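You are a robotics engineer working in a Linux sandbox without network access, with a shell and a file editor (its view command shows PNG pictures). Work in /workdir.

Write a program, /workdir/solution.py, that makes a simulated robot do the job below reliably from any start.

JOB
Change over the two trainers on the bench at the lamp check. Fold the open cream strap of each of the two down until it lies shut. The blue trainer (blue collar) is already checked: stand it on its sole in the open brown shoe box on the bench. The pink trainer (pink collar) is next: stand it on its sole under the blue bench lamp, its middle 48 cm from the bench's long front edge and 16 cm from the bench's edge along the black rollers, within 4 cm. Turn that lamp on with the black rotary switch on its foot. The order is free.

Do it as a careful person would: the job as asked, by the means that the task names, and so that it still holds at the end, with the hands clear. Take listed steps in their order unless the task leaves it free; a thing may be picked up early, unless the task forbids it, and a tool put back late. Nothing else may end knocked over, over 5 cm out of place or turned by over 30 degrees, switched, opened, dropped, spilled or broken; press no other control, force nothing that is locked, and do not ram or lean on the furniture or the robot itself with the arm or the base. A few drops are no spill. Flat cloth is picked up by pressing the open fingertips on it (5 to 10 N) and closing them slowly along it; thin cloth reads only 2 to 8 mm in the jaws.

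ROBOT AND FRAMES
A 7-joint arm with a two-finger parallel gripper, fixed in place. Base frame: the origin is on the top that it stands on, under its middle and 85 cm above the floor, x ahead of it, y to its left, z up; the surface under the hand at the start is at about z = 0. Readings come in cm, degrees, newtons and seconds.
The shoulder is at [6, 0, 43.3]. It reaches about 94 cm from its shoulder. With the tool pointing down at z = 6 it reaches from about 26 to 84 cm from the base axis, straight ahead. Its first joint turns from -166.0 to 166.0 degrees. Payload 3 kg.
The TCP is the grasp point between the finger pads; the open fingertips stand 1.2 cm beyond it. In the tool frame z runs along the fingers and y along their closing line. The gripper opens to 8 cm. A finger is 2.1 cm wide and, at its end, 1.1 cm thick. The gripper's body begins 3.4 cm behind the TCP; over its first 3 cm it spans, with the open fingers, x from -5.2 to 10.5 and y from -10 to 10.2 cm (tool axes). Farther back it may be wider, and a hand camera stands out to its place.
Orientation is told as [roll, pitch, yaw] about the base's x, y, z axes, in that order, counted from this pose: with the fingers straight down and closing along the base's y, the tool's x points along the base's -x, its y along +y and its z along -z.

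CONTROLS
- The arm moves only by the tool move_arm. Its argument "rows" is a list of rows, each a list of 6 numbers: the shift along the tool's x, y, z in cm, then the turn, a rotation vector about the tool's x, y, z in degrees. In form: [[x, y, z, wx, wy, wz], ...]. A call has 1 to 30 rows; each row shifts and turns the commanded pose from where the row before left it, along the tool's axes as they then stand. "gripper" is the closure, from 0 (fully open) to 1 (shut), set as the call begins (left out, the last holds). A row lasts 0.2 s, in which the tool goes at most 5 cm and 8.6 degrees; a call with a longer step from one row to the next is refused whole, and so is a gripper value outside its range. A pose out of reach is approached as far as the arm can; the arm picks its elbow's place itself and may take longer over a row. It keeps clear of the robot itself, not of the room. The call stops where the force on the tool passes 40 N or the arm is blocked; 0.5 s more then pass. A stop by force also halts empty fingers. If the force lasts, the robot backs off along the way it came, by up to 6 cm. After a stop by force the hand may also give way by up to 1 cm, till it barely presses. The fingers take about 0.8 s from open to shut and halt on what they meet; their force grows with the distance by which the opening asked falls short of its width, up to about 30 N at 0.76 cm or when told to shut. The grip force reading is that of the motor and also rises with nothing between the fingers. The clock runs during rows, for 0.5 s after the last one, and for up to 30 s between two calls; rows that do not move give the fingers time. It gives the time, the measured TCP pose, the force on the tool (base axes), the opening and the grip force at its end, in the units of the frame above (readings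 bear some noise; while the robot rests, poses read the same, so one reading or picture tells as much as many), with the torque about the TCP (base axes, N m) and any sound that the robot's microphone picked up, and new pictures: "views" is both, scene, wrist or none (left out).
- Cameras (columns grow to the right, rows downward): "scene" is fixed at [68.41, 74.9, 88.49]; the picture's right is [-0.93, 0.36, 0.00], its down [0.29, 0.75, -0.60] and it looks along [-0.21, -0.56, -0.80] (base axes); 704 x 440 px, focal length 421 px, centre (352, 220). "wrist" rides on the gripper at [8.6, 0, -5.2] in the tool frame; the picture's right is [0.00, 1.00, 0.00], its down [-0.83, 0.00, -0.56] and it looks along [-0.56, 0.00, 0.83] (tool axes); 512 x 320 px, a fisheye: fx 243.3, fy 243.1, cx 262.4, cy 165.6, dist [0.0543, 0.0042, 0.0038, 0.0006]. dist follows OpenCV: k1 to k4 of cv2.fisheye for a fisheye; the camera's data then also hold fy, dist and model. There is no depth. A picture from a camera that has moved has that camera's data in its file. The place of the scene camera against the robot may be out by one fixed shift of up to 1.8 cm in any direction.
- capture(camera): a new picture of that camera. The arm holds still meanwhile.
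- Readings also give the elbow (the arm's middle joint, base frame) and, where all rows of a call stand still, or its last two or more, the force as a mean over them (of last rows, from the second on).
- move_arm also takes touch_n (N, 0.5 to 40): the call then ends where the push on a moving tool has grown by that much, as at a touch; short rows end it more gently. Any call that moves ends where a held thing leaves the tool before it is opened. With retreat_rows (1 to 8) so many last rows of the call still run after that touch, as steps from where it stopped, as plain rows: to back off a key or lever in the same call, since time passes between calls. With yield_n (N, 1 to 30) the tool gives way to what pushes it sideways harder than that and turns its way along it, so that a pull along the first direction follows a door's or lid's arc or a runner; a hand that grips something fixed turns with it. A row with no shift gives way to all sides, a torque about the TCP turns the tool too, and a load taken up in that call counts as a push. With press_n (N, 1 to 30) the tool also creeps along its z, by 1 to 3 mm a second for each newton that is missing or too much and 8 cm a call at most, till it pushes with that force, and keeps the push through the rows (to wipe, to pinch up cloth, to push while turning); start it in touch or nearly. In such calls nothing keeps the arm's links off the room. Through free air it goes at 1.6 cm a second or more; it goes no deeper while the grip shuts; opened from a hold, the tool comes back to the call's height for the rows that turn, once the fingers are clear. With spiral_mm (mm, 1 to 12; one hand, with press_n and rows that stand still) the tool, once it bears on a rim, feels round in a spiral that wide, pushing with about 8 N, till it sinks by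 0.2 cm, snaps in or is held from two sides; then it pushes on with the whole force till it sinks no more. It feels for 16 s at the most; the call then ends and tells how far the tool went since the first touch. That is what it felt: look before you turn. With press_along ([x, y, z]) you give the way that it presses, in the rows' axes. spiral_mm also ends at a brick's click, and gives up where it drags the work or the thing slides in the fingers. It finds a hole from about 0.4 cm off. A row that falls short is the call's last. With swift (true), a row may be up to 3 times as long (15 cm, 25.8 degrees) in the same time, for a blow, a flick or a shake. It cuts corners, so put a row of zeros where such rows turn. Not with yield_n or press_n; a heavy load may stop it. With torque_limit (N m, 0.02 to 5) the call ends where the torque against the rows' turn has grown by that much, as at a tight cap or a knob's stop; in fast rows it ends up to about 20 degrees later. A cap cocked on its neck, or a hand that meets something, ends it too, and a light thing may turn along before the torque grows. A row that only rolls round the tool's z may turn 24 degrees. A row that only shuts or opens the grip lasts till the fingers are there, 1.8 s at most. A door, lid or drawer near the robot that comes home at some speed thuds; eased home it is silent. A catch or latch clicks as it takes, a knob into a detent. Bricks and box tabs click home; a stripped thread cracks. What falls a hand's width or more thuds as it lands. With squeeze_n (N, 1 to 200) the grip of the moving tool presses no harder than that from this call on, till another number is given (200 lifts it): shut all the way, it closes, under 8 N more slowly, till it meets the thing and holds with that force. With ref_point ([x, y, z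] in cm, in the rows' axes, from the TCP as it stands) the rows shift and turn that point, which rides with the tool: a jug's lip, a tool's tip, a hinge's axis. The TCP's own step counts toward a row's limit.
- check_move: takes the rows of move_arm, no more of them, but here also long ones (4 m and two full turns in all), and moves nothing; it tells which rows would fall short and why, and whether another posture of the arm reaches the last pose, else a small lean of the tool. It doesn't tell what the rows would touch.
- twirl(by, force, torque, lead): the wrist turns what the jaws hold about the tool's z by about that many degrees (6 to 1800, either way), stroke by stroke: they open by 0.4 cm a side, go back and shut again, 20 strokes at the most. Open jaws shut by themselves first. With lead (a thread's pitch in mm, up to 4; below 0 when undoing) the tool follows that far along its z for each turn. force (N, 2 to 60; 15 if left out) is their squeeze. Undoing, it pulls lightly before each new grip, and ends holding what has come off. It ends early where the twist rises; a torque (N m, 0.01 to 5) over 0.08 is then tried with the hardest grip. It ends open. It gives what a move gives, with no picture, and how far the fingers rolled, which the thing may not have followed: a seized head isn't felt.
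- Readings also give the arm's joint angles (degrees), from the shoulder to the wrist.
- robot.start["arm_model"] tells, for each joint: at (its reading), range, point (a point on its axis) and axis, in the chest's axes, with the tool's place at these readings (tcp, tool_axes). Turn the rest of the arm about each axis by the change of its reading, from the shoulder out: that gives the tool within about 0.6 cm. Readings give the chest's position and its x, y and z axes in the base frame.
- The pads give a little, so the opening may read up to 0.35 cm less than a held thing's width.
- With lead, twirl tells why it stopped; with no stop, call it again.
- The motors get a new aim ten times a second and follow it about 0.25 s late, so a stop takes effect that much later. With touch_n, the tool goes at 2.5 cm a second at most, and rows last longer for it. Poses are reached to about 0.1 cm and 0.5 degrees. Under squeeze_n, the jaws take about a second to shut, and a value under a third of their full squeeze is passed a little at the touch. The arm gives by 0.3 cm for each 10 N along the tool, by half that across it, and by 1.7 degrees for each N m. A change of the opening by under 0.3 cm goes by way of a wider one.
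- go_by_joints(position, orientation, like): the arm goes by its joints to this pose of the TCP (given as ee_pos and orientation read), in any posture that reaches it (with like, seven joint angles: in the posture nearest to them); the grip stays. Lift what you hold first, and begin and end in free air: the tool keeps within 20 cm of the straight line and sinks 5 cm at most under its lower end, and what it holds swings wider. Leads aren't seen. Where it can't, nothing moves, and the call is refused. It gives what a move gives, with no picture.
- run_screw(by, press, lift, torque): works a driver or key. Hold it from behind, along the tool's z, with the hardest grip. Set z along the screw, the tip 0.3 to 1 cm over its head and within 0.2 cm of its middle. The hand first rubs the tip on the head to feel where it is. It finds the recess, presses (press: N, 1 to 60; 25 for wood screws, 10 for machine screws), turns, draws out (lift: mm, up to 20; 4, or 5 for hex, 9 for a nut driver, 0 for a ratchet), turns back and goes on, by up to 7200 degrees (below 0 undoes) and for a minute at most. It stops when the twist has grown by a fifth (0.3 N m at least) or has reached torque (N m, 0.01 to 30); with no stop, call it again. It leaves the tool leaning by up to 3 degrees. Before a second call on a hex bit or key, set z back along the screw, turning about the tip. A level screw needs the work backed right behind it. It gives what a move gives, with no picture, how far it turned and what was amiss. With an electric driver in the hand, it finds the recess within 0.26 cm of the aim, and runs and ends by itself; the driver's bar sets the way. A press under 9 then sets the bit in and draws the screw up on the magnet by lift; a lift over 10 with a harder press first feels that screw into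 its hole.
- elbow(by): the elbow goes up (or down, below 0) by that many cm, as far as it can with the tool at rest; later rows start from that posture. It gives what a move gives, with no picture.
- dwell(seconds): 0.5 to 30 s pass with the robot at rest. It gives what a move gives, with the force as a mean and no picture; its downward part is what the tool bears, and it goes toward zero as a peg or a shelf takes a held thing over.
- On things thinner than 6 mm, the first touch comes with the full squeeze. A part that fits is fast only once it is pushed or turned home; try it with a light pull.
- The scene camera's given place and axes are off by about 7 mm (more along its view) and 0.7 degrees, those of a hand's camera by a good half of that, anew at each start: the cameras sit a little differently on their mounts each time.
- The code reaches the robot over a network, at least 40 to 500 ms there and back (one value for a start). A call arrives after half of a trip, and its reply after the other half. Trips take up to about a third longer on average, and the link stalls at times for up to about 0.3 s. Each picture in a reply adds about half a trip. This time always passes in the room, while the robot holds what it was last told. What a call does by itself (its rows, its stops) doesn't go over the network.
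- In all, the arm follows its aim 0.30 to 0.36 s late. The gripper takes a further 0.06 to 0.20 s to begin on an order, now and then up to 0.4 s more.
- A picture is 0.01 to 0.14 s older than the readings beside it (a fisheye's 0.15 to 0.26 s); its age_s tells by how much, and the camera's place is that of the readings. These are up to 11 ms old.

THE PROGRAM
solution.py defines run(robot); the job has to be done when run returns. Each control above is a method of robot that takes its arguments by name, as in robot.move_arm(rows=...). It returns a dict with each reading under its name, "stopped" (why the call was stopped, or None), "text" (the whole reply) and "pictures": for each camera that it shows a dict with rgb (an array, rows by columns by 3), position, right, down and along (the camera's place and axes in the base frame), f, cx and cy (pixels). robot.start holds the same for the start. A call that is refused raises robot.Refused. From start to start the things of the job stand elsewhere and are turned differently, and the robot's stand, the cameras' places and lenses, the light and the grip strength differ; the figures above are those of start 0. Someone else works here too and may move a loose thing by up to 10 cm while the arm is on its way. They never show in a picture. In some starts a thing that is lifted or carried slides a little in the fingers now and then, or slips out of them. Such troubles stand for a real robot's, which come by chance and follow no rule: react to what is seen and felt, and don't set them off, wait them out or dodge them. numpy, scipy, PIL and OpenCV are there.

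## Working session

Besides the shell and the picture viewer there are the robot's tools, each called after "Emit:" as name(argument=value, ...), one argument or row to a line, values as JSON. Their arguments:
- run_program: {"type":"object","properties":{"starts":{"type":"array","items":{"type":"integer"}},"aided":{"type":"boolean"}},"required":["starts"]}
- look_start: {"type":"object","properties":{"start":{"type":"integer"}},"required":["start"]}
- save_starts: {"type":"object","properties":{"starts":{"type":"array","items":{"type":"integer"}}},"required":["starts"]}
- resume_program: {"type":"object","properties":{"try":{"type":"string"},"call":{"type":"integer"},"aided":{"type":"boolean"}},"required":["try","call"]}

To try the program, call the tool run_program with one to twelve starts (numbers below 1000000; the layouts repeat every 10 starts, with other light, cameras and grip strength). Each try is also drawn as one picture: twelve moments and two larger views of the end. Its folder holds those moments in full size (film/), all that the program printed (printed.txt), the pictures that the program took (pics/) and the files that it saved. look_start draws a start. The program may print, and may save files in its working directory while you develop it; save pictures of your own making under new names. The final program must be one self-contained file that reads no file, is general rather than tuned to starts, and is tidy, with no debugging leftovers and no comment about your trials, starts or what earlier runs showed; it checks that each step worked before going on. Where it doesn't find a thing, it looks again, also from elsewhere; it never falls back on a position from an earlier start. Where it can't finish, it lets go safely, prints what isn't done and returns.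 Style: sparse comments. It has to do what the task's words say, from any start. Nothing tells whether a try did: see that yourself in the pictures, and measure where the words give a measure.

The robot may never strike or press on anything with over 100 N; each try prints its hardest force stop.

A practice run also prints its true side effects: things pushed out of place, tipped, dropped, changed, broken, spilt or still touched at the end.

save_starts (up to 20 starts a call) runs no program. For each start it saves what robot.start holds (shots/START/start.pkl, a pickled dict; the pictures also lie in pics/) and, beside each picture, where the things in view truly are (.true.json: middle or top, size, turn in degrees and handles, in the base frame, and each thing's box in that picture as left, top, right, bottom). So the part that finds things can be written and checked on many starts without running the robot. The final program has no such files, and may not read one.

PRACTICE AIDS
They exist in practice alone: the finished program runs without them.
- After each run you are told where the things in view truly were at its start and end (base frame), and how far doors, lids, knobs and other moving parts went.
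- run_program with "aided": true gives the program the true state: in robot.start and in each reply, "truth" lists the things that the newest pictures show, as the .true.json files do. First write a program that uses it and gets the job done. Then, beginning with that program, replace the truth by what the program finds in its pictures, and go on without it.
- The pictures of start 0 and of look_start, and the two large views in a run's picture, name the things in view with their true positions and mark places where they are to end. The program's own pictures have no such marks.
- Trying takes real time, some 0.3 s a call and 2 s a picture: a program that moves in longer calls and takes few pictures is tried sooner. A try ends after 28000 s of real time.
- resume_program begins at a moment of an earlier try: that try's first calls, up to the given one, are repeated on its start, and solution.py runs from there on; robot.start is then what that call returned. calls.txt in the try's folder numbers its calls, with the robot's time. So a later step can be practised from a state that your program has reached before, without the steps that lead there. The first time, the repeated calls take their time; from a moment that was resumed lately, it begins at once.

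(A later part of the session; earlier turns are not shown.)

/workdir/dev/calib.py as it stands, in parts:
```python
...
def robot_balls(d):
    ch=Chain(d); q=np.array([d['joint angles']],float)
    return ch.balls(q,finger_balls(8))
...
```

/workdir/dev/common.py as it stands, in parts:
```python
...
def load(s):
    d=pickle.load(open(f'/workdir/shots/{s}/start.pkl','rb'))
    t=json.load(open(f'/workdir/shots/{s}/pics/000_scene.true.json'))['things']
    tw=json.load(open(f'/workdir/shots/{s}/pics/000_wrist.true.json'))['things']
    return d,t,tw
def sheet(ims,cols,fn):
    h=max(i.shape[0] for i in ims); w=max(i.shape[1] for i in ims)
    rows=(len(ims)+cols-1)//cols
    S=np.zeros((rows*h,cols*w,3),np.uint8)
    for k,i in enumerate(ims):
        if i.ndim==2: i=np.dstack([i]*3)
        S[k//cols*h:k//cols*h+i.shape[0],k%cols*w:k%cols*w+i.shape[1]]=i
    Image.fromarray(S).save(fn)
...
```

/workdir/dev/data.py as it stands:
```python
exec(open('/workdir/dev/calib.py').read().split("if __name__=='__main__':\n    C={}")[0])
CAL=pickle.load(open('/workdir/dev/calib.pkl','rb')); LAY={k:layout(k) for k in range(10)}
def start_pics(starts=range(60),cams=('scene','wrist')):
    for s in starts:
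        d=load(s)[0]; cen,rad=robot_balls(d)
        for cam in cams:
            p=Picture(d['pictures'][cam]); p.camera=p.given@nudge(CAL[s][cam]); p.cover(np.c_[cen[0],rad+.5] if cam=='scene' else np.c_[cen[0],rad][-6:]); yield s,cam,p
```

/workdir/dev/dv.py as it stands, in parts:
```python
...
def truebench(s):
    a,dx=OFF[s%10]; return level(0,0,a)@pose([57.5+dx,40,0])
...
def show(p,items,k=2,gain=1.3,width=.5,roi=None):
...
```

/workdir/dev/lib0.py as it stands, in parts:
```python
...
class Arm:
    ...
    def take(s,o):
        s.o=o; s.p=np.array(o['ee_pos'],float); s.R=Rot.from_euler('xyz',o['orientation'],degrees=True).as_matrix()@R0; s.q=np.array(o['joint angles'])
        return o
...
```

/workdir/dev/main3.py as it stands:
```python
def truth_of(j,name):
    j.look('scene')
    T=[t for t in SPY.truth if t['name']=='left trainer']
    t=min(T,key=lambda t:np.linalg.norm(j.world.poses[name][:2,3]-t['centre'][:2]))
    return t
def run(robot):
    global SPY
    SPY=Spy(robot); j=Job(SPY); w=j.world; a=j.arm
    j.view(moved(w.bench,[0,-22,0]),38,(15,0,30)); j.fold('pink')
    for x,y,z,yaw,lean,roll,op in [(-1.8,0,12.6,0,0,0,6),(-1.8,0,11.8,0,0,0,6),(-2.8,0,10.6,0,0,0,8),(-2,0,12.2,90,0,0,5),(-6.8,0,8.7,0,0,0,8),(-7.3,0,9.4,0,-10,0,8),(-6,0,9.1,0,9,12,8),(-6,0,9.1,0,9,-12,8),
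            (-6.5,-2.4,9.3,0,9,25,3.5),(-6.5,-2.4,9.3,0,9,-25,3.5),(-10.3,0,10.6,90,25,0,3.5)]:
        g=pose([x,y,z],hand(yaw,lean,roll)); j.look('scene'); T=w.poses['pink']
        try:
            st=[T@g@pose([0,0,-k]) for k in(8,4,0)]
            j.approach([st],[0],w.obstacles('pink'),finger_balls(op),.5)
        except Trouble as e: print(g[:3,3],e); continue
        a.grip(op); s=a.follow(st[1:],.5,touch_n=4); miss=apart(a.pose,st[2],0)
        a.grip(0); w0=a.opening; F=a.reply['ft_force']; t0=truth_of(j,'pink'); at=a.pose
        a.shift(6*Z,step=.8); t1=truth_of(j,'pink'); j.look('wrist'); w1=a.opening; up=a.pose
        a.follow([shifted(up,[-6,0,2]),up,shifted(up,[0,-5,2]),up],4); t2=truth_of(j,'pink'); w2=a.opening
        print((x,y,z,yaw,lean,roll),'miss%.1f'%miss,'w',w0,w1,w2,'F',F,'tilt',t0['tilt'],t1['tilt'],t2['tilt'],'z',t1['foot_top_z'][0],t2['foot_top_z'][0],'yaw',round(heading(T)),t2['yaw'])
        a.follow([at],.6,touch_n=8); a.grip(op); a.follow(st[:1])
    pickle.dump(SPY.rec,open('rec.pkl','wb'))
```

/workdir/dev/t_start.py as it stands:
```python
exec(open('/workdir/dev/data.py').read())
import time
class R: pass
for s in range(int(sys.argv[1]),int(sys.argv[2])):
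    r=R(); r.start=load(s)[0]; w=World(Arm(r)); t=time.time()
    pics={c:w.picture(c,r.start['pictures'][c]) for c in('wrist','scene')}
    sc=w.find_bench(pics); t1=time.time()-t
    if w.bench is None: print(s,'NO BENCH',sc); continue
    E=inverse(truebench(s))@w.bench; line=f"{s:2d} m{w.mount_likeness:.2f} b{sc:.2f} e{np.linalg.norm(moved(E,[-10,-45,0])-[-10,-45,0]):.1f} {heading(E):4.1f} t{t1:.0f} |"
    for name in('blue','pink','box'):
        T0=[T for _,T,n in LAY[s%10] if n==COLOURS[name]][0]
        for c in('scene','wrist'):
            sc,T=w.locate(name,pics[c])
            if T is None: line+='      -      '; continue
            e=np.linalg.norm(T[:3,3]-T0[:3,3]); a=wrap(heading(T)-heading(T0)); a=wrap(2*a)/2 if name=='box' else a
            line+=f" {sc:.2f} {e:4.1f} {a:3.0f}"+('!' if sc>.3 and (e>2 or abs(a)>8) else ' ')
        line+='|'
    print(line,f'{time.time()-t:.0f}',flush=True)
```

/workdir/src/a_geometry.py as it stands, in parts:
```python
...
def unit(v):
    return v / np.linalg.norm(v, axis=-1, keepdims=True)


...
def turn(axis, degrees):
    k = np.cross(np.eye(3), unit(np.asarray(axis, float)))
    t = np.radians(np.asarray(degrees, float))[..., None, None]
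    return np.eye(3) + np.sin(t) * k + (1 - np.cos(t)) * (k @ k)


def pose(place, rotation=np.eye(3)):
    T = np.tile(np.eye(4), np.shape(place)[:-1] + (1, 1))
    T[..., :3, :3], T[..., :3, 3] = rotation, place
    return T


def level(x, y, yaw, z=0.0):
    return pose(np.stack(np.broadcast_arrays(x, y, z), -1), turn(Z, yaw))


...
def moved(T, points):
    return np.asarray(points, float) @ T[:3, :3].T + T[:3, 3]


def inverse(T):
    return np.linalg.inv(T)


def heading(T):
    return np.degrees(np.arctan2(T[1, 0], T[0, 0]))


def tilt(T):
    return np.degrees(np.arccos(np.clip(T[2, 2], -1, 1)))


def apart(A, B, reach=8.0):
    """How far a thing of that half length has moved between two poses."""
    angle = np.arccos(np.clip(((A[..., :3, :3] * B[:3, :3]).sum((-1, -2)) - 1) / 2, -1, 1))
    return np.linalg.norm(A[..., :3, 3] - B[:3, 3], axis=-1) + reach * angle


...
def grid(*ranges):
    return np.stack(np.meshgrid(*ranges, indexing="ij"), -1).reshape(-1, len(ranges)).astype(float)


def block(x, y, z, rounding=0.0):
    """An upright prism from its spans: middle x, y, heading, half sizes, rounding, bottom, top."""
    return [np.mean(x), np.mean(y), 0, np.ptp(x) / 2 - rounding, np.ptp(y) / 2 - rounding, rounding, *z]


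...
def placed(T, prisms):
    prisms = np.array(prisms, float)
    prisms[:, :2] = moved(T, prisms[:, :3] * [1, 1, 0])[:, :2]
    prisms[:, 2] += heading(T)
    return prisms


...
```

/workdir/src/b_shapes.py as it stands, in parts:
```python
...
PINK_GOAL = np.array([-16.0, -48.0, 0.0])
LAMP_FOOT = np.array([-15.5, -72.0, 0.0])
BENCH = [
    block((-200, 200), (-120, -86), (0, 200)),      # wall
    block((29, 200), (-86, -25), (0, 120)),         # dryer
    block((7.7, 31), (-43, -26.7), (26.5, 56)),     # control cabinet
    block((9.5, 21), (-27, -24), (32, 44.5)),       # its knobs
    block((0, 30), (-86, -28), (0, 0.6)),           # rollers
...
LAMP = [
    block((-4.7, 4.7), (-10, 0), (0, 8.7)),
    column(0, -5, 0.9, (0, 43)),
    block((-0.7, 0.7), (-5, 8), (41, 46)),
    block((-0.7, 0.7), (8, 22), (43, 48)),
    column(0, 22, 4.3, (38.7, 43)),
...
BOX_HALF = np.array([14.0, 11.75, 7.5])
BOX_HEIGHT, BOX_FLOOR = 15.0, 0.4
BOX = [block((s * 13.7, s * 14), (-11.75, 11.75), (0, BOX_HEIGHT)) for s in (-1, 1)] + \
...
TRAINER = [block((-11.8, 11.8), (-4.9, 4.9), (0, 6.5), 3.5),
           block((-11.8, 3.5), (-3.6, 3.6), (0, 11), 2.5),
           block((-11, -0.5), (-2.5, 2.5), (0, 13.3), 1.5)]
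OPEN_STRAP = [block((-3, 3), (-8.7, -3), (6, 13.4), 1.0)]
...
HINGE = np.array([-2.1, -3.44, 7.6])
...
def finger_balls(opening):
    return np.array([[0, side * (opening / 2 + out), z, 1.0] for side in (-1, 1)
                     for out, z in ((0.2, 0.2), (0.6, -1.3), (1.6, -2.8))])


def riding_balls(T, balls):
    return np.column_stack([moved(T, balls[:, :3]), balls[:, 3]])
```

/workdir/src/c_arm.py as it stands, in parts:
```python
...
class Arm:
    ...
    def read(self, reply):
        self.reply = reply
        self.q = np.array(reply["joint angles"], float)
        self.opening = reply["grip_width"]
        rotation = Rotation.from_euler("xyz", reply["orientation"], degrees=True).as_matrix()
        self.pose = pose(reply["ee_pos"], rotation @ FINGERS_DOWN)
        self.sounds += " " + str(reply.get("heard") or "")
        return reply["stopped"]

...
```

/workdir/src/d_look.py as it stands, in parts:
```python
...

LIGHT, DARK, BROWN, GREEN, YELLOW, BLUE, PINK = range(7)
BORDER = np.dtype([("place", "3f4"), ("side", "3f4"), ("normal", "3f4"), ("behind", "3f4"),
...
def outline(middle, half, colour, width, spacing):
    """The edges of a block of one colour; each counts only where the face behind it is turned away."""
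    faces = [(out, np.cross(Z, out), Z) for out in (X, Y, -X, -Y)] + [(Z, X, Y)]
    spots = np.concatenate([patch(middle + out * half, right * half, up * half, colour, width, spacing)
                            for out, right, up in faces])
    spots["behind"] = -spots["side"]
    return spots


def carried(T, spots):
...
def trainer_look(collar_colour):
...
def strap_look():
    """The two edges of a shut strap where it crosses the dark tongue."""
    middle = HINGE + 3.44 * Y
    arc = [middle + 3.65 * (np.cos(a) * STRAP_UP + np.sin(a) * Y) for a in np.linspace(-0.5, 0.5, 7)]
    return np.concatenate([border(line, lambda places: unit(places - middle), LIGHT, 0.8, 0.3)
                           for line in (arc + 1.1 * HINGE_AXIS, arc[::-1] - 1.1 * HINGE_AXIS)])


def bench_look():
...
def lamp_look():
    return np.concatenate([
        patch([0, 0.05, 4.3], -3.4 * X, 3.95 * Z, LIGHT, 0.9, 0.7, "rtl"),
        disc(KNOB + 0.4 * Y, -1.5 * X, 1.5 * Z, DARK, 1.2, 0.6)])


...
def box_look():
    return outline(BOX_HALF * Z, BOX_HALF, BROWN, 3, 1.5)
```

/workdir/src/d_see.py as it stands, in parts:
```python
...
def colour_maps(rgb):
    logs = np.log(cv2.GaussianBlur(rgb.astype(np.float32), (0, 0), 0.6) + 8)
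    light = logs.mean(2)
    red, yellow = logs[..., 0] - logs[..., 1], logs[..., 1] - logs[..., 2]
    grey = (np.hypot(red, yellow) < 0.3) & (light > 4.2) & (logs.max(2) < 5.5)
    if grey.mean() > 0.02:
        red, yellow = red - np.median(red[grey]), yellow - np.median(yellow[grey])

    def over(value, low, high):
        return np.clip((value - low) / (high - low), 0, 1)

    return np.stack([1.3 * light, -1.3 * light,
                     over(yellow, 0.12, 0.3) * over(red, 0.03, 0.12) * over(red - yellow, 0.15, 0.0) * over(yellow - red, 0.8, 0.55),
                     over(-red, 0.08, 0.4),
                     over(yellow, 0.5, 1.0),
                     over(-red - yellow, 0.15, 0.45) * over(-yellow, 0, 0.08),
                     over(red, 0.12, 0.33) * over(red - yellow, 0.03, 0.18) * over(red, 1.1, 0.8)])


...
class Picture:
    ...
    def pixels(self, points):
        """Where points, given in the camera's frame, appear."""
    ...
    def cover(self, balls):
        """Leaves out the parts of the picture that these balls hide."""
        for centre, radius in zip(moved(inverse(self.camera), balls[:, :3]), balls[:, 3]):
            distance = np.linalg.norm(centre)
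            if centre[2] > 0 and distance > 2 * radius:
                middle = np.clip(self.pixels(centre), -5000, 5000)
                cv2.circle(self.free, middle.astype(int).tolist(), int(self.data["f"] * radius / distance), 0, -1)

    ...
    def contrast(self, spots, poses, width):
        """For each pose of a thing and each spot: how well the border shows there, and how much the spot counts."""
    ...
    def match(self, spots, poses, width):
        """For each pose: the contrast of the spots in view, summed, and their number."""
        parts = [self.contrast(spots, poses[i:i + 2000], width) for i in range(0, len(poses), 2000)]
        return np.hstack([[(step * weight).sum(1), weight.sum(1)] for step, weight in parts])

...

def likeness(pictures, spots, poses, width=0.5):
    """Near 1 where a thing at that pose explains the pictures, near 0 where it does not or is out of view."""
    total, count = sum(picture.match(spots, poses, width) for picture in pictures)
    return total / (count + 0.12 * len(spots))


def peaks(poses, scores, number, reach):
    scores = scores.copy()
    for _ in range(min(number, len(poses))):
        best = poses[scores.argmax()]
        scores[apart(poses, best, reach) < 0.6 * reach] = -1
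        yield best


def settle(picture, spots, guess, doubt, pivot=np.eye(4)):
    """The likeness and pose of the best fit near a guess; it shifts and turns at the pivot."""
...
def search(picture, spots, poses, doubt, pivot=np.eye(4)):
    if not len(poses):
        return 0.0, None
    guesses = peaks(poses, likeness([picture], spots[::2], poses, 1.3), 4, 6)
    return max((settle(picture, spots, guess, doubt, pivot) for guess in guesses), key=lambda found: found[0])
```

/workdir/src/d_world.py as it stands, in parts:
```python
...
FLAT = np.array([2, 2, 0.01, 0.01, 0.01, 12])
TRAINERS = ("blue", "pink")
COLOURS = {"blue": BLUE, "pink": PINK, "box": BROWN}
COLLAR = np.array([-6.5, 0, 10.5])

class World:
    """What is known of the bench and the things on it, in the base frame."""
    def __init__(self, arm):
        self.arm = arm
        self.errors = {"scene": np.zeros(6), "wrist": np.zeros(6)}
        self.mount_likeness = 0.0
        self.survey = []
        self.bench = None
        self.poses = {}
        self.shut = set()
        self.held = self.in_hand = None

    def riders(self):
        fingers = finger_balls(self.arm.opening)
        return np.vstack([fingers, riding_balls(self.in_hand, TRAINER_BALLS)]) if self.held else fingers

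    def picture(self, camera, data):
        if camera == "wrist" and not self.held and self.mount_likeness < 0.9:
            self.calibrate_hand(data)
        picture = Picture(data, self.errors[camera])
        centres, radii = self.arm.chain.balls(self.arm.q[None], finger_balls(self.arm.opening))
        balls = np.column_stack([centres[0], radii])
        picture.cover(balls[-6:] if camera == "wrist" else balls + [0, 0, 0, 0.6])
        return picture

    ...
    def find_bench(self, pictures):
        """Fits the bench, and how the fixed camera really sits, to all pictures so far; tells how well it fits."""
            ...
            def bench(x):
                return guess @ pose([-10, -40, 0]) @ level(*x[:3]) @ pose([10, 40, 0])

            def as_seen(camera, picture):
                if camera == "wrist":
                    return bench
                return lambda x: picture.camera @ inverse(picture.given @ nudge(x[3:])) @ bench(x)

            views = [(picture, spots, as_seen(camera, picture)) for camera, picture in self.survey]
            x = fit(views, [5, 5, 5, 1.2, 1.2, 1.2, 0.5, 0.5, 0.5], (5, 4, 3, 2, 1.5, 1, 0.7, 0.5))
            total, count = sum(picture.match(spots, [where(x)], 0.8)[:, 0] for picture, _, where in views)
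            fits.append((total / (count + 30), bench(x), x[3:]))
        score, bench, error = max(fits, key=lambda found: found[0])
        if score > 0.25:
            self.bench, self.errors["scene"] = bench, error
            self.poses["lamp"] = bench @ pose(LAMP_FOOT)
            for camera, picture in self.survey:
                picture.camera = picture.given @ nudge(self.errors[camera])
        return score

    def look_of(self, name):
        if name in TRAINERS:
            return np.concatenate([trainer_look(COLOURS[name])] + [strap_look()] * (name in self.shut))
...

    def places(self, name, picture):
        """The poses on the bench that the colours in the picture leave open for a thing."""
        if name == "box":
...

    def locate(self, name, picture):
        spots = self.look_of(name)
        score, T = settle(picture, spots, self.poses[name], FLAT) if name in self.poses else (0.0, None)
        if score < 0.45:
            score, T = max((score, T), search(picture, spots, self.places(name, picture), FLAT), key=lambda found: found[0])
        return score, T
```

View /workdir/viz/a.png

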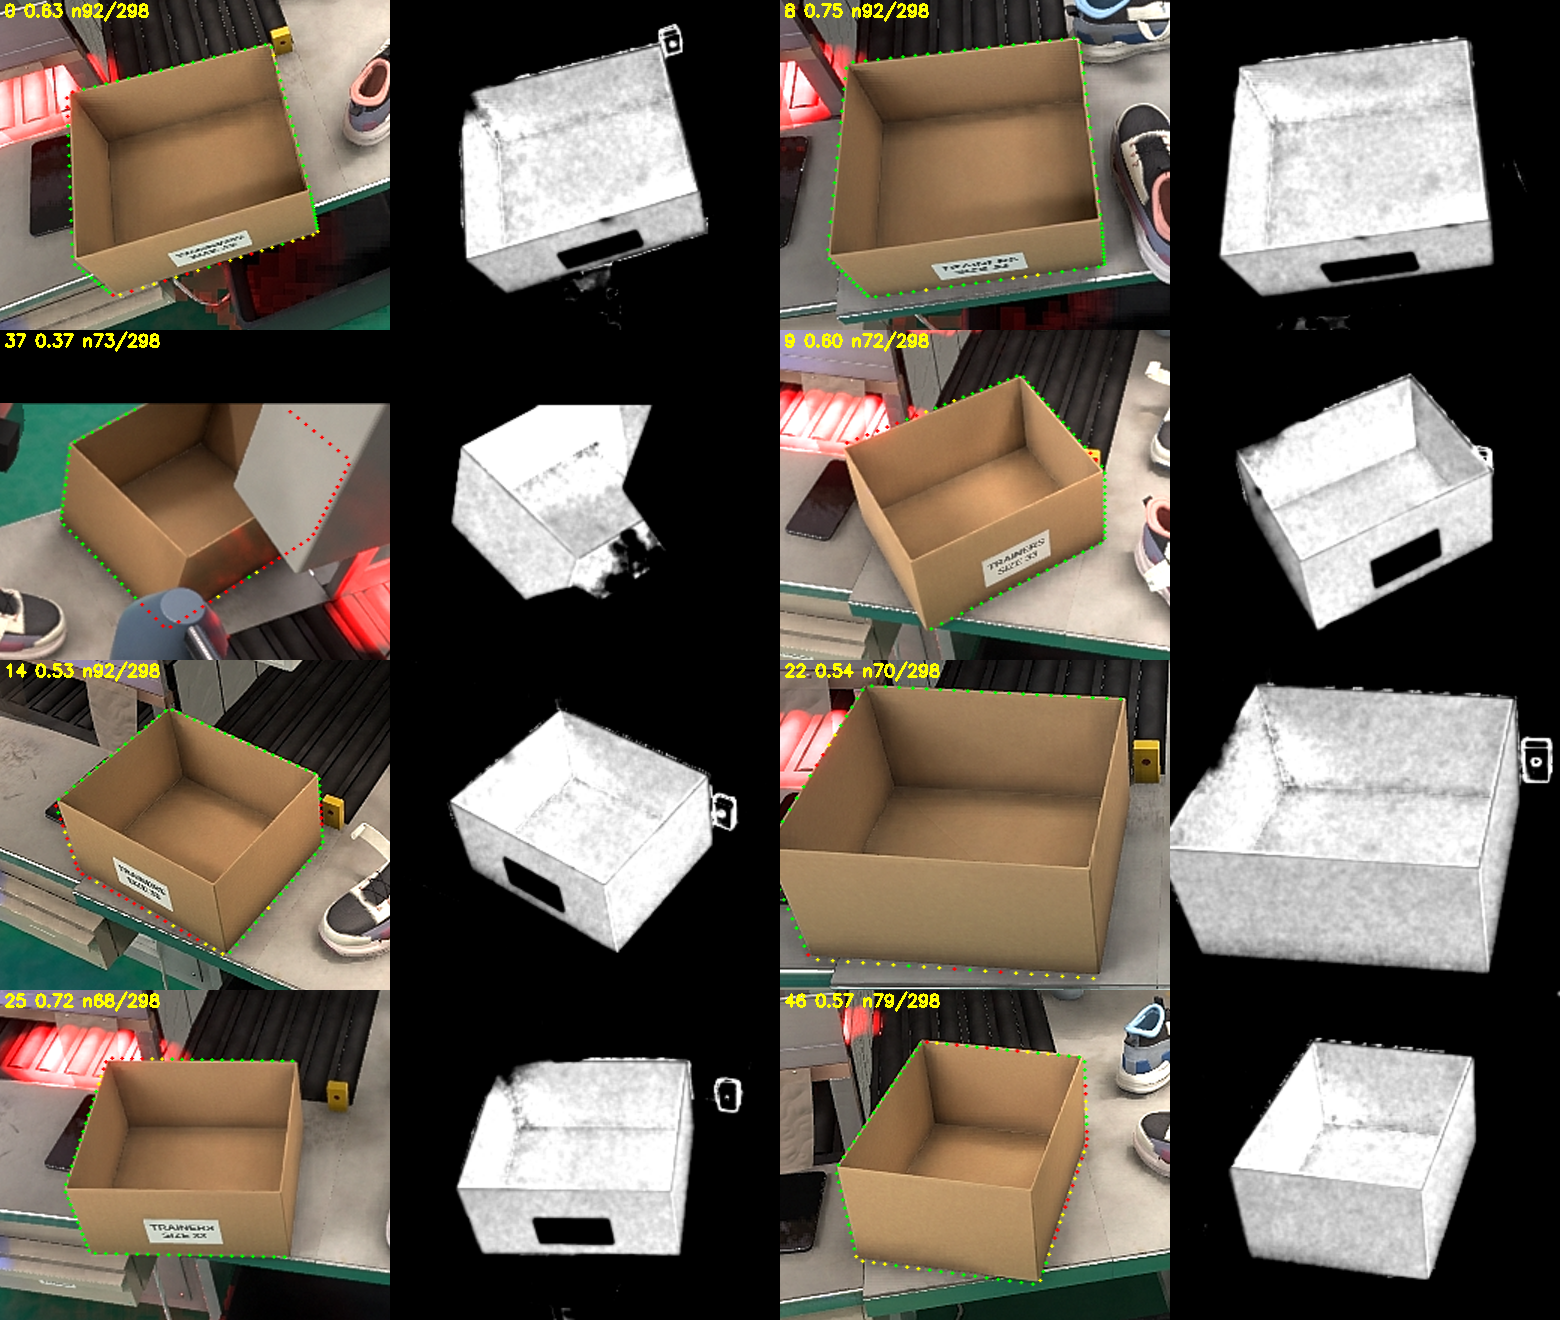

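```bash
cd /workdir; python - <<'E'
s=open('src/d_look.py').read()
s=s.replace('''    spots["behind"] = -spots["side"]
''','''    spots["behind"] = -spots["side"]
    spots["side"] = unit(spots["side"] - spots["normal"])
    spots["normal"] *= 5
''')
open('src/d_look.py','w').write(s)
E
cat > dev/t_box3.py <<'E'
exec(open('/workdir/dev/data.py').read())
for cam in('scene','wrist'):
    V=[]
    for s,c,p in start_pics(range(60),(cam,)):
        T=[T for _,T,n in LAY[s%10] if n==BROWN][0]
        if p.contrast(box_look(),[T],.8)[1].sum()>40: V.append((p,box_look(),lambda x,T=T:T@np.diag([1+x[0]/14,1+x[1]/11.75,1+x[2]/15,1])@pose([0,0,x[3]])))
    print(cam,len(V),fit(V,[1,1,1,1],(1.5,1,.6,.6)))
E
export OMP_NUM_THREADS=1; python dev/t_box3.py
cat > dev/t_b8.py <<'E'
exec(open('/workdir/dev/data.py').read())
class R: pass
ims=[]
for s in(8,18,48):
    r=R(); r.start=load(s)[0]; w=World(Arm(r))
    pics={c:w.picture(c,r.start['pictures'][c]) for c in('wrist','scene')}; seen=list(pics.values())
    poses = inverse(level(*grid(range(-85, -25, 3), range(-66, -10, 3), range(0, 360, 3)).T)); sc=likeness(seen, bench_look()[::2], poses, 4)
    for g in peaks(poses,sc,6,10): print(s,(inverse(truebench(s))@g)[:2,3],round(heading(inverse(truebench(s))@g)),likeness(seen, bench_look()[::2], [g], 4))
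    print('true',likeness(seen, bench_look()[::2], [truebench(s)], 4))
    print(w.find_bench(pics))
    for c in pics: ims+=[show(pics[c],[(bench_look(),truebench(s))],k=1,width=2),show(pics[c],[(bench_look(),w.bench)],k=1,width=2)]
sheet(ims[:8],2,'viz/a.png')
E
python dev/t_b8.py
```

```text
scene 60 [-0.21 -0.1  -0.11  0.11]
wrist 40 [-0.15 -0.2  -0.4   0.05]
8 [-113.5    3. ] 90 [0.49]
8 [-106.81   -9.56] 99 [0.48]
8 [-104.5    3. ] 90 [0.48]
8 [-3.47 -0.86] 3 [0.47]
8 [-112.73  -10.5 ] 99 [0.47]
8 [-117.14  -13.79] 102 [0.47]
true [0.51]
0.5780922
18 [-126.32    3.4 ] 87 [0.48]
18 [-128.5   15. ] 90 [0.45]
18 [-124.37  -82.3 ] -177 [0.44]
18 [-122.39   21.6 ] 84 [0.42]
18 [-128.5   -3. ] 90 [0.42]
18 [-0.47 -0.7 ] 3 [0.4]
true [0.38]
0.4644161
48 [3.18 1.36] -6 [0.45]
48 [-120.17    6.08] 87 [0.43]
48 [-136.95  -82.45] 168 [0.43]
48 [-138.2   -88.32] 168 [0.38]
48 [-125.5    3. ] 90 [0.38]
48 [-119.09  -85.16] -174 [0.37]
true [0.43]
0.3384486
```

View /workdir/viz/a.png

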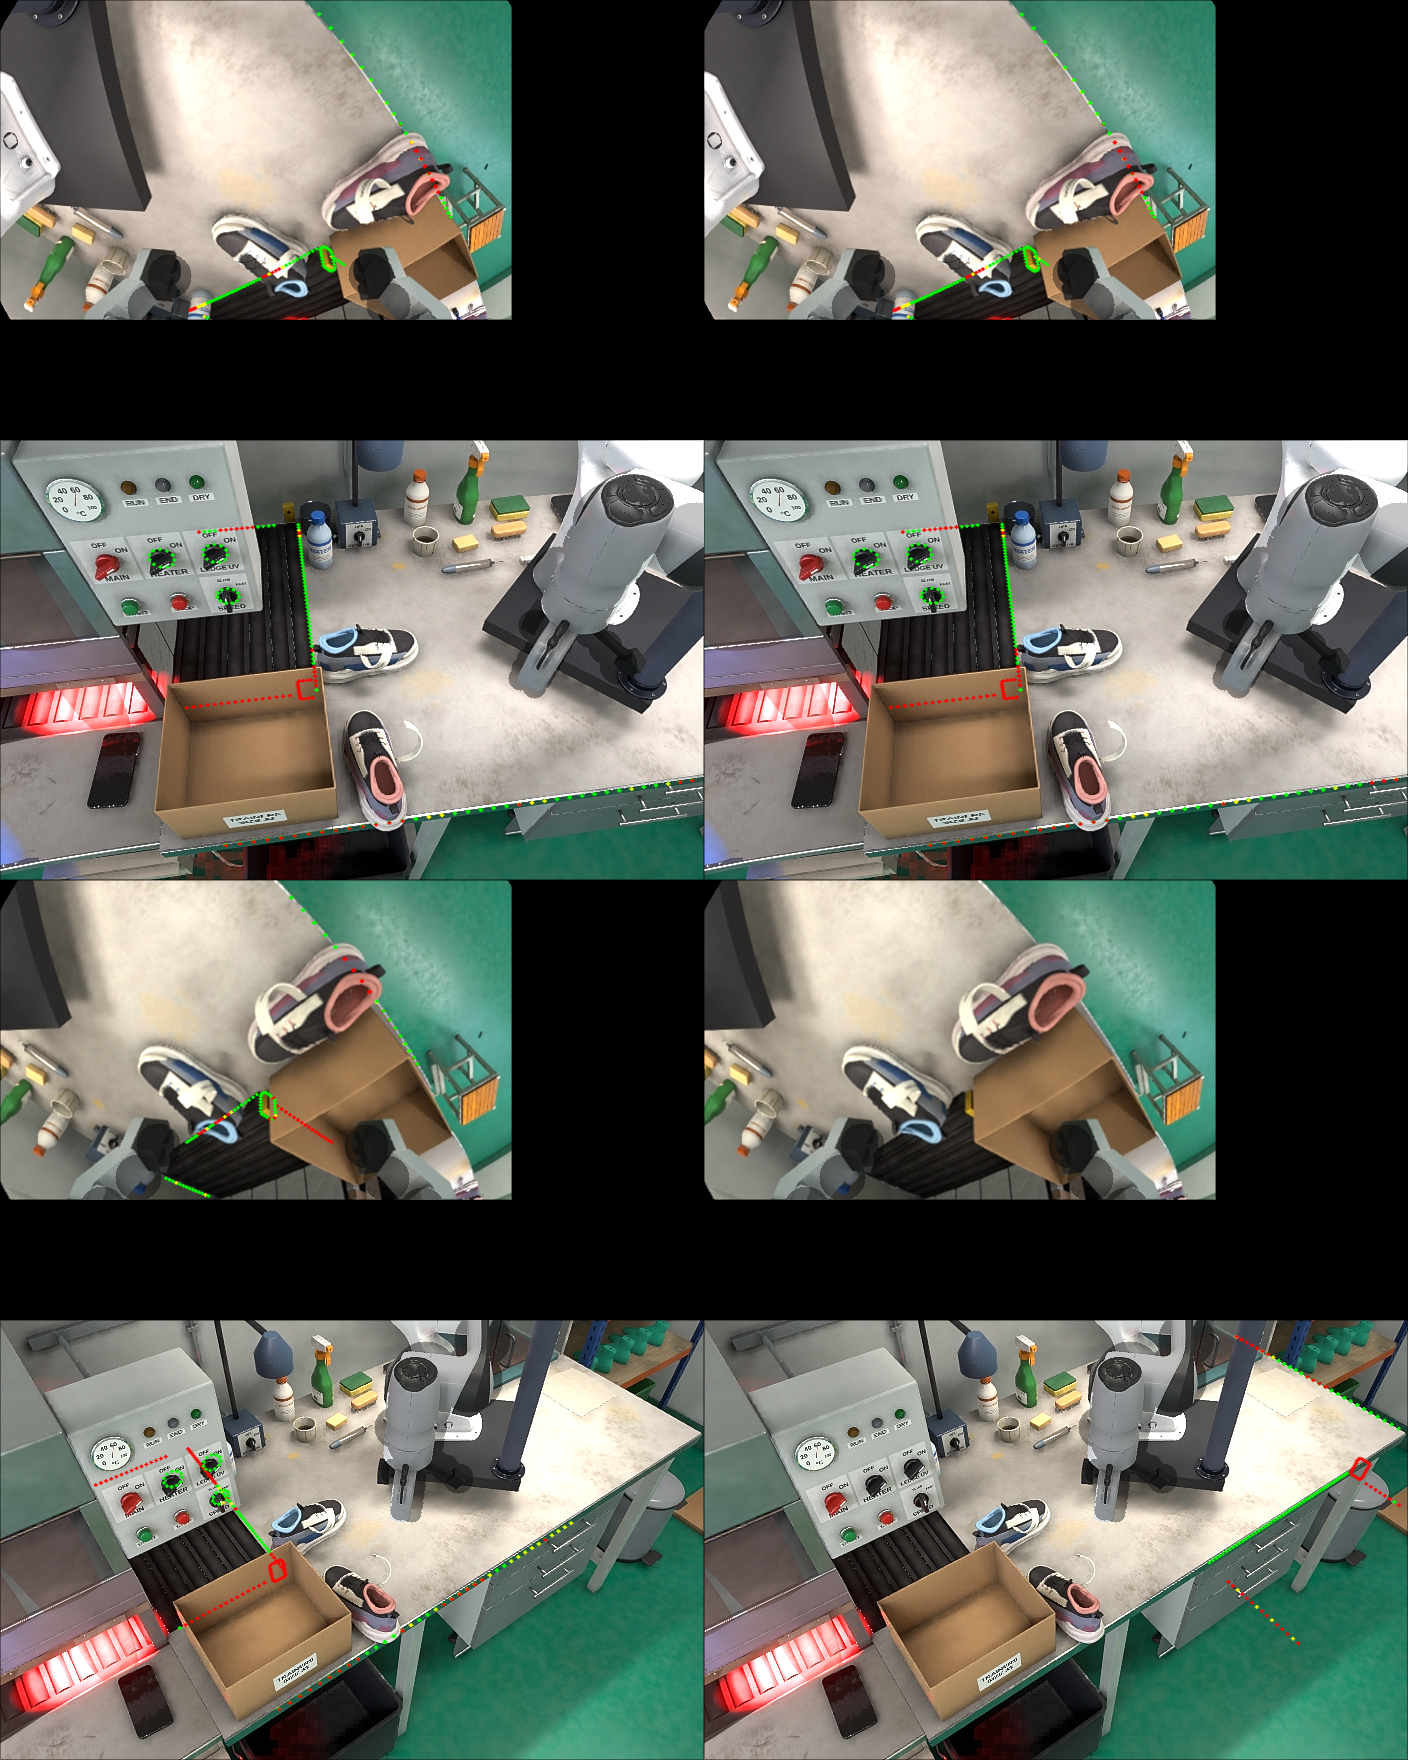

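```bash
cd /workdir; python - <<'E'
s=open('src/d_world.py').read()
s=s.replace('''            poses = inverse(level(*grid(range(-85, -25, 3), range(-66, -10, 3), range(0, 360, 3)).T))
            guesses = peaks(poses, likeness(seen, bench_look()[::2], poses, 4), 5, 10)''','''            poses = inverse(level(*grid(range(-85, -25, 3), range(-66, -10, 3), range(-105, 106, 3)).T))
            guesses = peaks(poses, likeness(seen, bench_look()[::2], poses, 4, 1.0), 6, 10)''')
s=s.replace("fits.append((total / (count + 30), bench(x), x[3:]))","fits.append((total / (count + 0.5 * len(spots)), bench(x), x[3:]))")
s=s.replace("if score > 0.25:","if score > 0.15:")
open('src/d_world.py','w').write(s)
s=open('src/d_see.py').read()
s=s.replace("def likeness(pictures, spots, poses, width=0.5):","def likeness(pictures, spots, poses, width=0.5, wary=0.12):").replace("count + 0.12 * len(spots)","count + wary * len(spots)")
open('src/d_see.py','w').write(s)
s=open('src/d_look.py').read()
s=s.replace("outline(BOX_HALF * Z, BOX_HALF, BROWN, 3, 1.5)","outline(BOX_HALF * Z, BOX_HALF - 0.15, BROWN, 3, 1.5)")
open('src/d_look.py','w').write(s)
E
export OMP_NUM_THREADS=1; (python dev/t_start.py 0 30 > /tmp/a.txt & python dev/t_start.py 30 60 > /tmp/b.txt; wait); cat /tmp/a.txt /tmp/b.txt | awk -F'|' '{print $1 "|" $4}' | paste - -
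```

```text
 0 m0.96 b0.54 e0.4 -0.0 t4 | 0.44  0.2  -1  0.46  0.7  -1 	 1 m0.89 b0.50 e0.7 -0.2 t3 | 0.52  0.3  -0  0.39  1.0   1 
 2 m0.98 b0.56 e0.2 -0.1 t2 | 0.53  0.2   0       -      	 3 m0.76 b0.57 e0.3  0.3 t3 | 0.43  0.7  -0  0.43  0.1   0 
 4 m0.90 b0.49 e0.0  0.2 t3 | 0.55  0.3   0  0.53  0.2  -0 	 5 m0.91 b0.59 e0.3 -0.3 t2 | 0.60  0.6  -0  0.43  0.2   0 
 6 m0.91 b0.57 e0.3  0.1 t3 | 0.48  0.9   1  0.43  0.4  -0 	 7 m0.89 b0.58 e0.2 -0.2 t3 | 0.54  0.6  -0  0.46  0.3   1 
 8 m0.99 b0.44 e0.1  0.1 t3 | 0.57  0.5   0  0.35  0.4  -0 	 9 m0.99 b0.53 e0.3  0.5 t3 | 0.44  0.7   0       -      
10 m0.82 b0.45 e0.2  0.1 t3 | 0.45  0.4  -1  0.39  0.4  -1 	11 m0.84 b0.50 e0.0  0.5 t3 | 0.45  0.5  -0  0.49  0.1   0 
12 m0.99 b0.39 e0.4 -0.3 t3 | 0.56  0.5  -0  0.52  0.3  -0 	13 m0.92 b0.54 e0.1  0.2 t3 | 0.54  0.4   0  0.60  0.2   1 
14 m0.95 b0.54 e0.1 -0.1 t3 | 0.55  0.5  -1  0.25  0.1   1 	15 m0.89 b0.58 e0.4  0.0 t3 | 0.51  0.9   0  0.27  0.5  -0 
16 m0.97 b0.55 e0.1 -0.1 t3 | 0.52  0.9   0       -      	17 m0.97 b0.49 e0.4  0.2 t3 | 0.63  0.1  -0  0.52  0.3   0 
18 m0.97 b0.40 e0.3 -0.0 t2 | 0.46  0.3  -0  0.45  0.1  -1 	19 m0.97 b0.52 e0.4 -0.2 t2 | 0.59  0.4  -0  0.44  0.1  -1 
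20 m0.96 b0.54 e0.3  0.1 t2 | 0.51  0.6  -1  0.34  1.0  -0 	21 m0.97 b0.52 e0.1  0.7 t2 | 0.56  0.4   0       -      
22 m0.98 b0.52 e0.6 -0.2 t3 | 0.48  0.1  -0  0.43  0.4   0 	23 m0.95 b0.57 e0.3  0.3 t3 | 0.43  0.4  -1  0.57  0.2   0 
24 m0.99 b0.55 e0.5 -0.3 t2 | 0.44  0.3  -0  0.22  7.6   4 	25 m0.85 b0.63 e0.2  0.4 t2 | 0.54  0.6   1  0.06 10.5 -90 
26 m0.97 b0.53 e0.1 -0.1 t3 | 0.55  0.6   0  0.52  0.4   1 	27 m0.97 b0.59 e0.1  0.3 t3 | 0.55  0.5  -1  0.02  5.6 -26 
28 m0.87 b0.44 e0.2 -0.2 t2 | 0.49  0.8  -0  0.45  0.3   1 	29 m0.92 b0.54 e0.4 -0.1 t3 | 0.52  0.7  -1  0.42  0.4  -0 
30 m0.86 b0.44 e0.5  0.4 t3 | 0.49  0.9  -0  0.36  0.5   0 	31 m0.89 b0.54 e0.1 -0.1 t3 | 0.54  0.8  -0  0.03 18.1  82 
32 m0.90 b0.56 e0.6  0.2 t3 | 0.49  0.5  -0  0.21  4.7  -3 	33 m0.91 b0.58 e0.2  0.1 t3 | 0.50  0.3  -1  0.42  0.1   0 
34 m0.95 b0.54 e0.4 -0.2 t3 | 0.52  0.4   0  0.22  0.5   0 	35 m0.96 b0.56 e0.4  0.3 t3 | 0.50  0.6  -1  0.49  0.3   0 
36 m0.90 b0.54 e0.3 -0.3 t3 | 0.54  0.5   0  0.40  0.2   0 	37 m0.99 b0.37 e0.3 -0.3 t2 | 0.27  0.3  -1  0.47  0.1  -0 
38 m0.98 b0.45 e0.1  0.1 t2 | 0.49  0.3   0       -      	39 m0.96 b0.56 e0.2  0.3 t3 | 0.47  0.7   0       -      
40 m0.89 b0.43 e0.2  0.4 t3 | 0.48  0.3  -0  0.30  0.1   0 	41 m0.95 b0.44 e0.4 -0.3 t3 | 0.53  0.9  -1  0.51  0.5  -0 
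42 m0.89 b0.56 e0.2 -0.0 t3 | 0.57  0.5   0  0.26  1.7   1 	43 m0.88 b0.48 e0.4  0.4 t3 | 0.43  0.9  -0  0.40  0.9  -1 
44 m0.96 b0.52 e0.3 -0.1 t3 | 0.50  0.5  -0  0.50  0.6  -0 	45 m0.91 b0.58 e0.2  0.0 t3 | 0.56  0.7   0       -      
46 m0.98 b0.50 e0.5  0.3 t3 | 0.55  0.5   1       -      	47 m0.97 b0.56 e0.1  0.1 t3 | 0.55  0.5  -0       -      
48 m0.87 b0.26 e0.9 -1.5 t3 | 0.38  1.7  -0  0.40  0.1   0 	49 m0.94 b0.56 e0.5  0.3 t2 | 0.51  0.5  -0  0.40  3.5 -90!
50 m0.81 b0.50 e0.1  0.1 t3 | 0.53  0.2  -1  0.58  0.1  -0 	51 m0.88 b0.50 e0.2  0.2 t2 | 0.50  0.6  -0  0.50  0.4  -0 
52 m0.97 b0.49 e0.2  0.3 t2 | 0.48  0.5   1       -      	53 m0.87 b0.48 e0.3  0.1 t2 | 0.48  1.1  -1  0.45  0.5  -0 
54 m0.98 b0.53 e0.5  0.7 t2 | 0.56  0.5  -0  0.21  9.2 -84 	55 m0.99 b0.58 e0.1  0.0 t2 | 0.53  0.6   0       -      
56 m0.99 b0.44 e0.2 -0.2 t3 | 0.53  0.4   0  0.21  3.7 -89 	57 m0.91 b0.55 e0.2  0.3 t3 | 0.59  0.8  -1       -      
58 m0.98 b0.37 e0.3  0.2 t3 | 0.48  0.2   0  0.38  0.1  -0 	59 m0.97 b0.48 e0.1  0.3 t2 | 0.55  0.4  -0       -      
```

```bash
cd /workdir; python - <<'E'
s=open('src/d_world.py').read()
a=s.index('    def locate(')
s=s[:a]+'''    def locate(self, name, picture, anywhere):
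        """The thing's pose in the picture, or None; it is sought near its last pose first."""
        spots, known = self.look_of(name), self.poses.get(name)
        score, T = (0.0, None) if known is None else settle(picture, spots, known, FLAT)
        if anywhere and (T is None or likeness([picture], spots, [T], wary=0.02)[0] < 0.6):
            other_score, other = search(picture, spots, self.places(name, picture), FLAT)
            if other_score > max(FOUND, score + 0.05):
                flipped = name == "box" and known is not None and other[:3, 0] @ known[:3, 0] < 0
                return other @ level(0, 0, 180 * flipped)
        return T if score > KEPT else None

    def update(self, pictures):
        """Finds the things anew and tells which camera saw each; the hand camera is the more exact one."""
        seen = {}
        for camera, picture in pictures.items():
            for name in COLOURS:
                T = None if name == self.held else self.locate(name, picture, name not in seen)
                if T is not None:
                    seen[name] = camera
                    if camera == "wrist" or name not in self.poses or apart(T, self.poses[name]) > 2:
                        self.poses[name] = T
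        self.lost -= set(seen)
        return seen

    def fit_hold(self, picture):
        """Finds how the trainer sits in the fingers."""
        spots, tool = self.look_of(self.held), self.arm.pose
        turns = [turn(Y, angle) for angle in (0, -10, 10, -22, 22)]
        guesses = np.array([tool @ pose([0, 0, 0], R) @ self.in_hand for R in turns])
        score, T = max((settle(picture, spots, guess, HELD, inverse(self.in_hand)) for guess in guesses),
                       key=lambda found: found[0] - 0.01 * apart(found[1], guesses[0]))
        if score > KEPT:
            self.in_hand = inverse(tool) @ T

    def fit_lamp(self, picture):
        score, T = settle(picture, lamp_look(), self.bench @ pose(LAMP_FOOT), FLAT * [0.4, 0.4, 1, 1, 1, 0.1])
        if score > KEPT:
            self.poses["lamp"] = T

    def strap_likeness(self, name, picture):
        return likeness([picture], strap_look(), [self.poses[name]], 0.6)[0]

    def glow(self, pictures):
        """The share of the bench under the lamp that the pictures show in violet light."""
        points = moved(self.poses["lamp"], grid(range(-10, 11, 2), range(12, 33, 2), [0]))
        violet = count = 0
        for picture in pictures.values():
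            cells = picture.cells(picture.pixels(moved(inverse(picture.camera), points)))
            violet += picture.maps[VIOLET].take(cells) @ picture.free.take(cells)
            count += picture.free.take(cells).sum()
        return violet / (count + 10)

    def obstacles(self, without=None):
        parts = [placed(self.bench, BENCH)]
        for name, T in self.poses.items():
            if name in (without, self.held):
                continue
            shape = {"lamp": LAMP, "box": BOX}.get(name) or TRAINER + OPEN_STRAP * (name not in self.shut)
            parts.append(placed(T, shape))
        if self.lost:
            parts.append(placed(self.bench, [block((-42, 40), (-66, 6), (0, BOX_HEIGHT))]))
        return np.vstack(parts)

    def stands(self, name):
        return name not in self.lost and name != self.held and tilt(self.poses[name]) < 8

    def in_box(self, name):
        return (np.abs((inverse(self.poses["box"]) @ self.poses[name])[:2, 3]) < BOX_HALF[:2]).all()

    def miss(self, name):
        return np.linalg.norm((inverse(self.bench) @ self.poses[name])[:2, 3] - PINK_GOAL[:2])


'''
s=s.replace('''COLLAR = ''','''HELD = np.array([0.7, 0.5, 0.7, 4, 12, 4])
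FOUND, KEPT = 0.43, 0.3
COLLAR = ''')
s=s.replace('''        self.shut = set()
''','''        self.lost = set(COLOURS)
        self.shut = set()
        self.lit = False
''')
s=s.replace('''        centres, radii = self.arm.chain.balls(self.arm.q[None], finger_balls(self.arm.opening))
        balls = np.column_stack([centres[0], radii])
        picture.cover(balls[-6:] if camera == "wrist" else balls + [0, 0, 0, 0.6])
''','''        if camera == "wrist":
            picture.cover(riding_balls(self.arm.pose, finger_balls(self.arm.opening)))
        else:
            centres, radii = self.arm.chain.balls(self.arm.q[None], self.riders())
            picture.cover(np.column_stack([centres[0], radii + 0.6]))
''')
open('src/d_world.py','w').write(s)
s=open('src/d_look.py').read()
s=s.replace("BLUE, PINK = range(7)","BLUE, PINK, VIOLET = range(8)")
open('src/d_look.py','w').write(s)
s=open('src/d_see.py').read()
s=s.replace('''over(red, 1.1, 0.8)])''','''over(red, 1.1, 0.8),
                     over(-yellow, 0.12, 0.22) * over(red, -0.1, -0.04) * over(light, 3.6, 4.0)])''')
open('src/d_see.py','w').write(s)
E
cat > dev/replay.py <<'E'
exec(open('/workdir/dev/data.py').read())
class R: pass
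def replay(run,s):
    rec=pickle.load(open(glob.glob(f'/workdir/runs/{run}*/rec.pkl')[0],'rb'))
    r=R(); r.start=load(s)[0]; a=Arm(r); w=World(a)
    w.find_bench({c:w.picture(c,r.start['pictures'][c]) for c in('scene','wrist')})
    for e in rec:
        a.read({'joint angles':e['q'],'grip_width':e['w'],'ee_pos':e['ee'],'orientation':e['ori'],'stopped':None})
        yield w,e,w.picture(e['cam'],e['pic'])
E
cat > dev/t_rec.py <<'E'
exec(open('/workdir/dev/replay.py').read())
for run,s in(('017',8),('016',10),('012',1),('008',10)):
  print(run)
  for w,e,p in replay(run,s):
    if run=='016' and e['cam']=='scene': continue
    line=f"{e['n']:3d} {e['cam']} w{e['w']:.1f} "
    w.poses['lamp']=truebench(s)@pose(LAMP_FOOT); line+=f"glow{w.glow({0:p}):.2f} "
    if run=='017':
        sc,T=settle(p,lamp_look(),w.bench@pose(LAMP_FOOT),FLAT*[.4,.4,1,1,1,.1]); line+=f"lamp {sc:.2f} {(inverse(w.poses['lamp'])@T)[:2,3]}"
    for t in e['truth']:
        if t['name']!='left trainer' or e['cam']=='scene' or t['tilt']>3: continue
        T0=level(*t['centre'][:2],t['yaw'],t['foot_top_z'][0]); st=[u['now'] for u in e['truth'] if u['name'].startswith('hook') and np.linalg.norm(moved(T0,HINGE)-u['pivot'])<2]
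        n=max(TRAINERS,key=lambda n:likeness([p],trainer_look(COLOURS[n]),[T0])[0]); w.shut={n} if st and st[0]<10 else set()
        sc,T=settle(p,w.look_of(n),T0@level(.7,-.6,3),FLAT); w.poses[n]=T; E=inverse(T0)@T
        if p.match(w.look_of(n),[T0],.5)[1,0]>20: line+=f"| {n} {sc:.2f} e{E[0,3]:4.1f},{E[1,3]:4.1f},{heading(E):4.1f} strap{st} {w.strap_likeness(n,p):.2f} "
    print(line)
E
export OMP_NUM_THREADS=1; python dev/t_rec.py
```

```text
017
  3 wrist w8.0 glow0.00 lamp 0.00 [ 0.04 -0.12]| blue 0.66 e-0.2, 0.3,-0.6 strap[110.1] 0.13 | pink 0.69 e 0.1, 0.2,-0.7 strap[110.1] 0.22 
 10 wrist w8.0 glow0.00 lamp 0.77 [-0.06  0.01]
 11 scene w8.0 glow0.00 lamp 0.11 [ 0.05 -0.14]
 14 wrist w8.0 glow0.00 lamp 0.37 [ 0.16 -0.41]
 16 wrist w8.0 glow0.00 lamp 0.42 [ 0.19 -0.43]
 18 wrist w8.0 glow0.00 lamp 0.40 [ 0.19 -0.42]
 20 wrist w8.0 glow0.00 lamp 0.48 [ 0.06 -0.13]
 22 wrist w8.0 glow0.02 lamp 0.49 [ 0.07 -0.17]
 24 wrist w8.0 glow0.31 lamp 0.47 [ 0.05 -0.15]
 26 wrist w8.0 glow0.23 lamp 0.48 [ 0.02 -0.14]
 29 wrist w8.0 glow0.36 lamp 0.71 [-0.08  0.04]
 30 scene w8.0 glow0.74 lamp 0.05 [ 0.09 -0.13]
 37 wrist w8.0 glow0.91 lamp 0.78 [ 0.11 -0.01]| blue 0.61 e-0.1, 0.1,-0.8 strap[110.1] 0.24 
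 38 scene w8.0 glow0.57 lamp 0.00 [ 0.04 -0.12]
016
  2 wrist w8.0 glow0.00 | blue 0.63 e-0.1, 0.3,-0.2 strap[110.1] 0.36 | pink 0.69 e 0.1, 0.1,-0.6 strap[110.1] 0.12 
  4 wrist w8.0 glow0.00 | blue 0.65 e-0.0, 0.2,-0.4 strap[110.1] 0.00 | pink 0.70 e 0.1, 0.2,-1.2 strap[110.1] 0.18 
 11 wrist w0.0 glow0.00 | blue 0.66 e-0.0, 0.2,-0.4 strap[110.1] 0.00 | pink 0.68 e 0.1, 0.1,-0.8 strap[-0.0] 0.89 
 20 wrist w1.2 glow0.00 | pink 0.56 e-0.0, 0.2, 0.2 strap[-0.0] 0.89 
 34 wrist w0.0 glow0.00 | pink 0.65 e 0.0, 0.2,-1.1 strap[0.0] 0.89 
 48 wrist w0.0 glow0.00 | pink 0.64 e 0.1, 0.2,-0.3 strap[-0.0] 0.89 
 64 wrist w1.9 glow0.00 | pink 0.58 e-0.1,-0.2, 1.4 strap[-0.0] 0.78 
 79 wrist w5.6 glow0.00 | pink 0.34 e-0.1,-0.3, 1.3 strap[-0.0] 0.85 
 93 wrist w5.3 glow0.00 | pink 0.32 e-0.0,-0.1, 4.7 strap[-0.0] 0.86 
108 wrist w5.8 glow0.00 | pink 0.12 e 0.6,-0.2, 7.4 strap[-0.0] 0.24 
122 wrist w5.8 glow0.00 | pink 0.31 e 0.2,-0.3,13.1 strap[-0.0] 0.80 
138 wrist w0.0 glow0.00 | pink 0.69 e-0.2, 0.1, 0.5 strap[-0.0] 0.89 
154 wrist w0.6 glow0.00 | blue 0.50 e-0.1, 0.0,-0.5 strap[110.1] 0.82 
170 wrist w2.6 glow0.00 | pink 0.48 e-0.3, 0.0,-0.6 strap[-0.0] 0.40 
012
  3 wrist w8.0 glow0.00 | blue 0.59 e 0.2, 0.2,-0.8 strap[110.1] 0.00 | pink 0.74 e 0.1, 0.2,-0.1 strap[110.1] 0.17 
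  7 wrist w8.0 glow0.00 | blue 0.67 e-0.0, 0.3,-0.4 strap[110.1] 0.19 | pink 0.49 e-0.2, 0.1,-0.3 strap[110.1] -0.07 
  8 scene w8.0 glow0.01 
 14 wrist w0.0 glow0.00 | blue 0.59 e-0.1, 0.2, 0.3 strap[-0.0] 0.67 | pink 0.36 e-0.1,-0.6,-7.0 strap[110.1] 0.00 
008
  2 wrist w8.0 glow0.00 | blue 0.63 e-0.0, 0.3,-0.2 strap[110.1] 0.37 | pink 0.69 e 0.1, 0.1,-0.6 strap[110.1] 0.12 
  5 wrist w8.0 glow0.00 | blue 0.71 e-0.1, 0.3, 0.0 strap[110.1] 0.09 | blue 0.39 e 0.0, 0.2,-4.4 strap[110.1] 0.00 
  6 scene w8.0 glow0.00 
 12 wrist w0.0 glow0.00 | blue 0.57 e 0.1, 0.3, 2.5 strap[-0.0] 0.89 | blue 0.56 e-0.0,-0.0,-1.8 strap[110.1] 0.00 
 14 wrist w0.0 glow0.00 | blue 0.70 e 0.2, 0.3, 0.1 strap[-0.0] 0.89 | blue 0.62 e 0.1,-0.3,-1.7 strap[110.1] 0.00 
 15 scene w0.0 glow0.00 
 20 wrist w5.6 glow0.00 | blue 0.42 e 0.1, 0.1, 0.1 strap[-0.0] 0.89 
 26 wrist w5.5 glow0.00 | blue 0.06 e 1.6,-0.5, 2.6 strap[110.1] 0.39 
 27 scene w5.5 glow0.00 
 32 wrist w7.9 glow0.00 | blue 0.68 e 0.1, 0.0,-0.7 strap[-0.0] 0.89 | pink 0.09 e 1.9,-1.2, 5.4 strap[110.1] 0.00 
 37 wrist w7.9 glow0.00 
 38 scene w7.9 glow0.00 
 40 wrist w7.9 glow0.00 
 41 scene w7.9 glow0.00 
 47 wrist w7.9 glow0.00 
 48 scene w7.9 glow0.00 
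 54 wrist w7.9 glow0.00 | pink 0.66 e 0.3, 0.0,-1.0 strap[111.1] 0.14 
 55 scene w7.9 glow0.00 
 61 wrist w0.0 glow0.00 | pink 0.64 e 0.3, 0.1,-0.4 strap[-0.0] 0.89 
 63 wrist w0.0 glow0.00 | pink 0.65 e 0.3, 0.2, 0.1 strap[-0.0] 0.89 
 64 scene w0.0 glow0.00 
 69 wrist w5.6 glow0.00 | pink 0.43 e 0.1,-0.0, 1.1 strap[-0.0] 0.89 
 72 wrist w5.6 glow0.01 | pink 0.50 e 0.0, 0.1,-0.9 strap[-0.0] 0.89 
 73 scene w5.6 glow0.06 
 78 wrist w8.0 glow0.00 | pink 0.69 e 0.2, 0.2,-0.8 strap[-0.0] 0.89 
```

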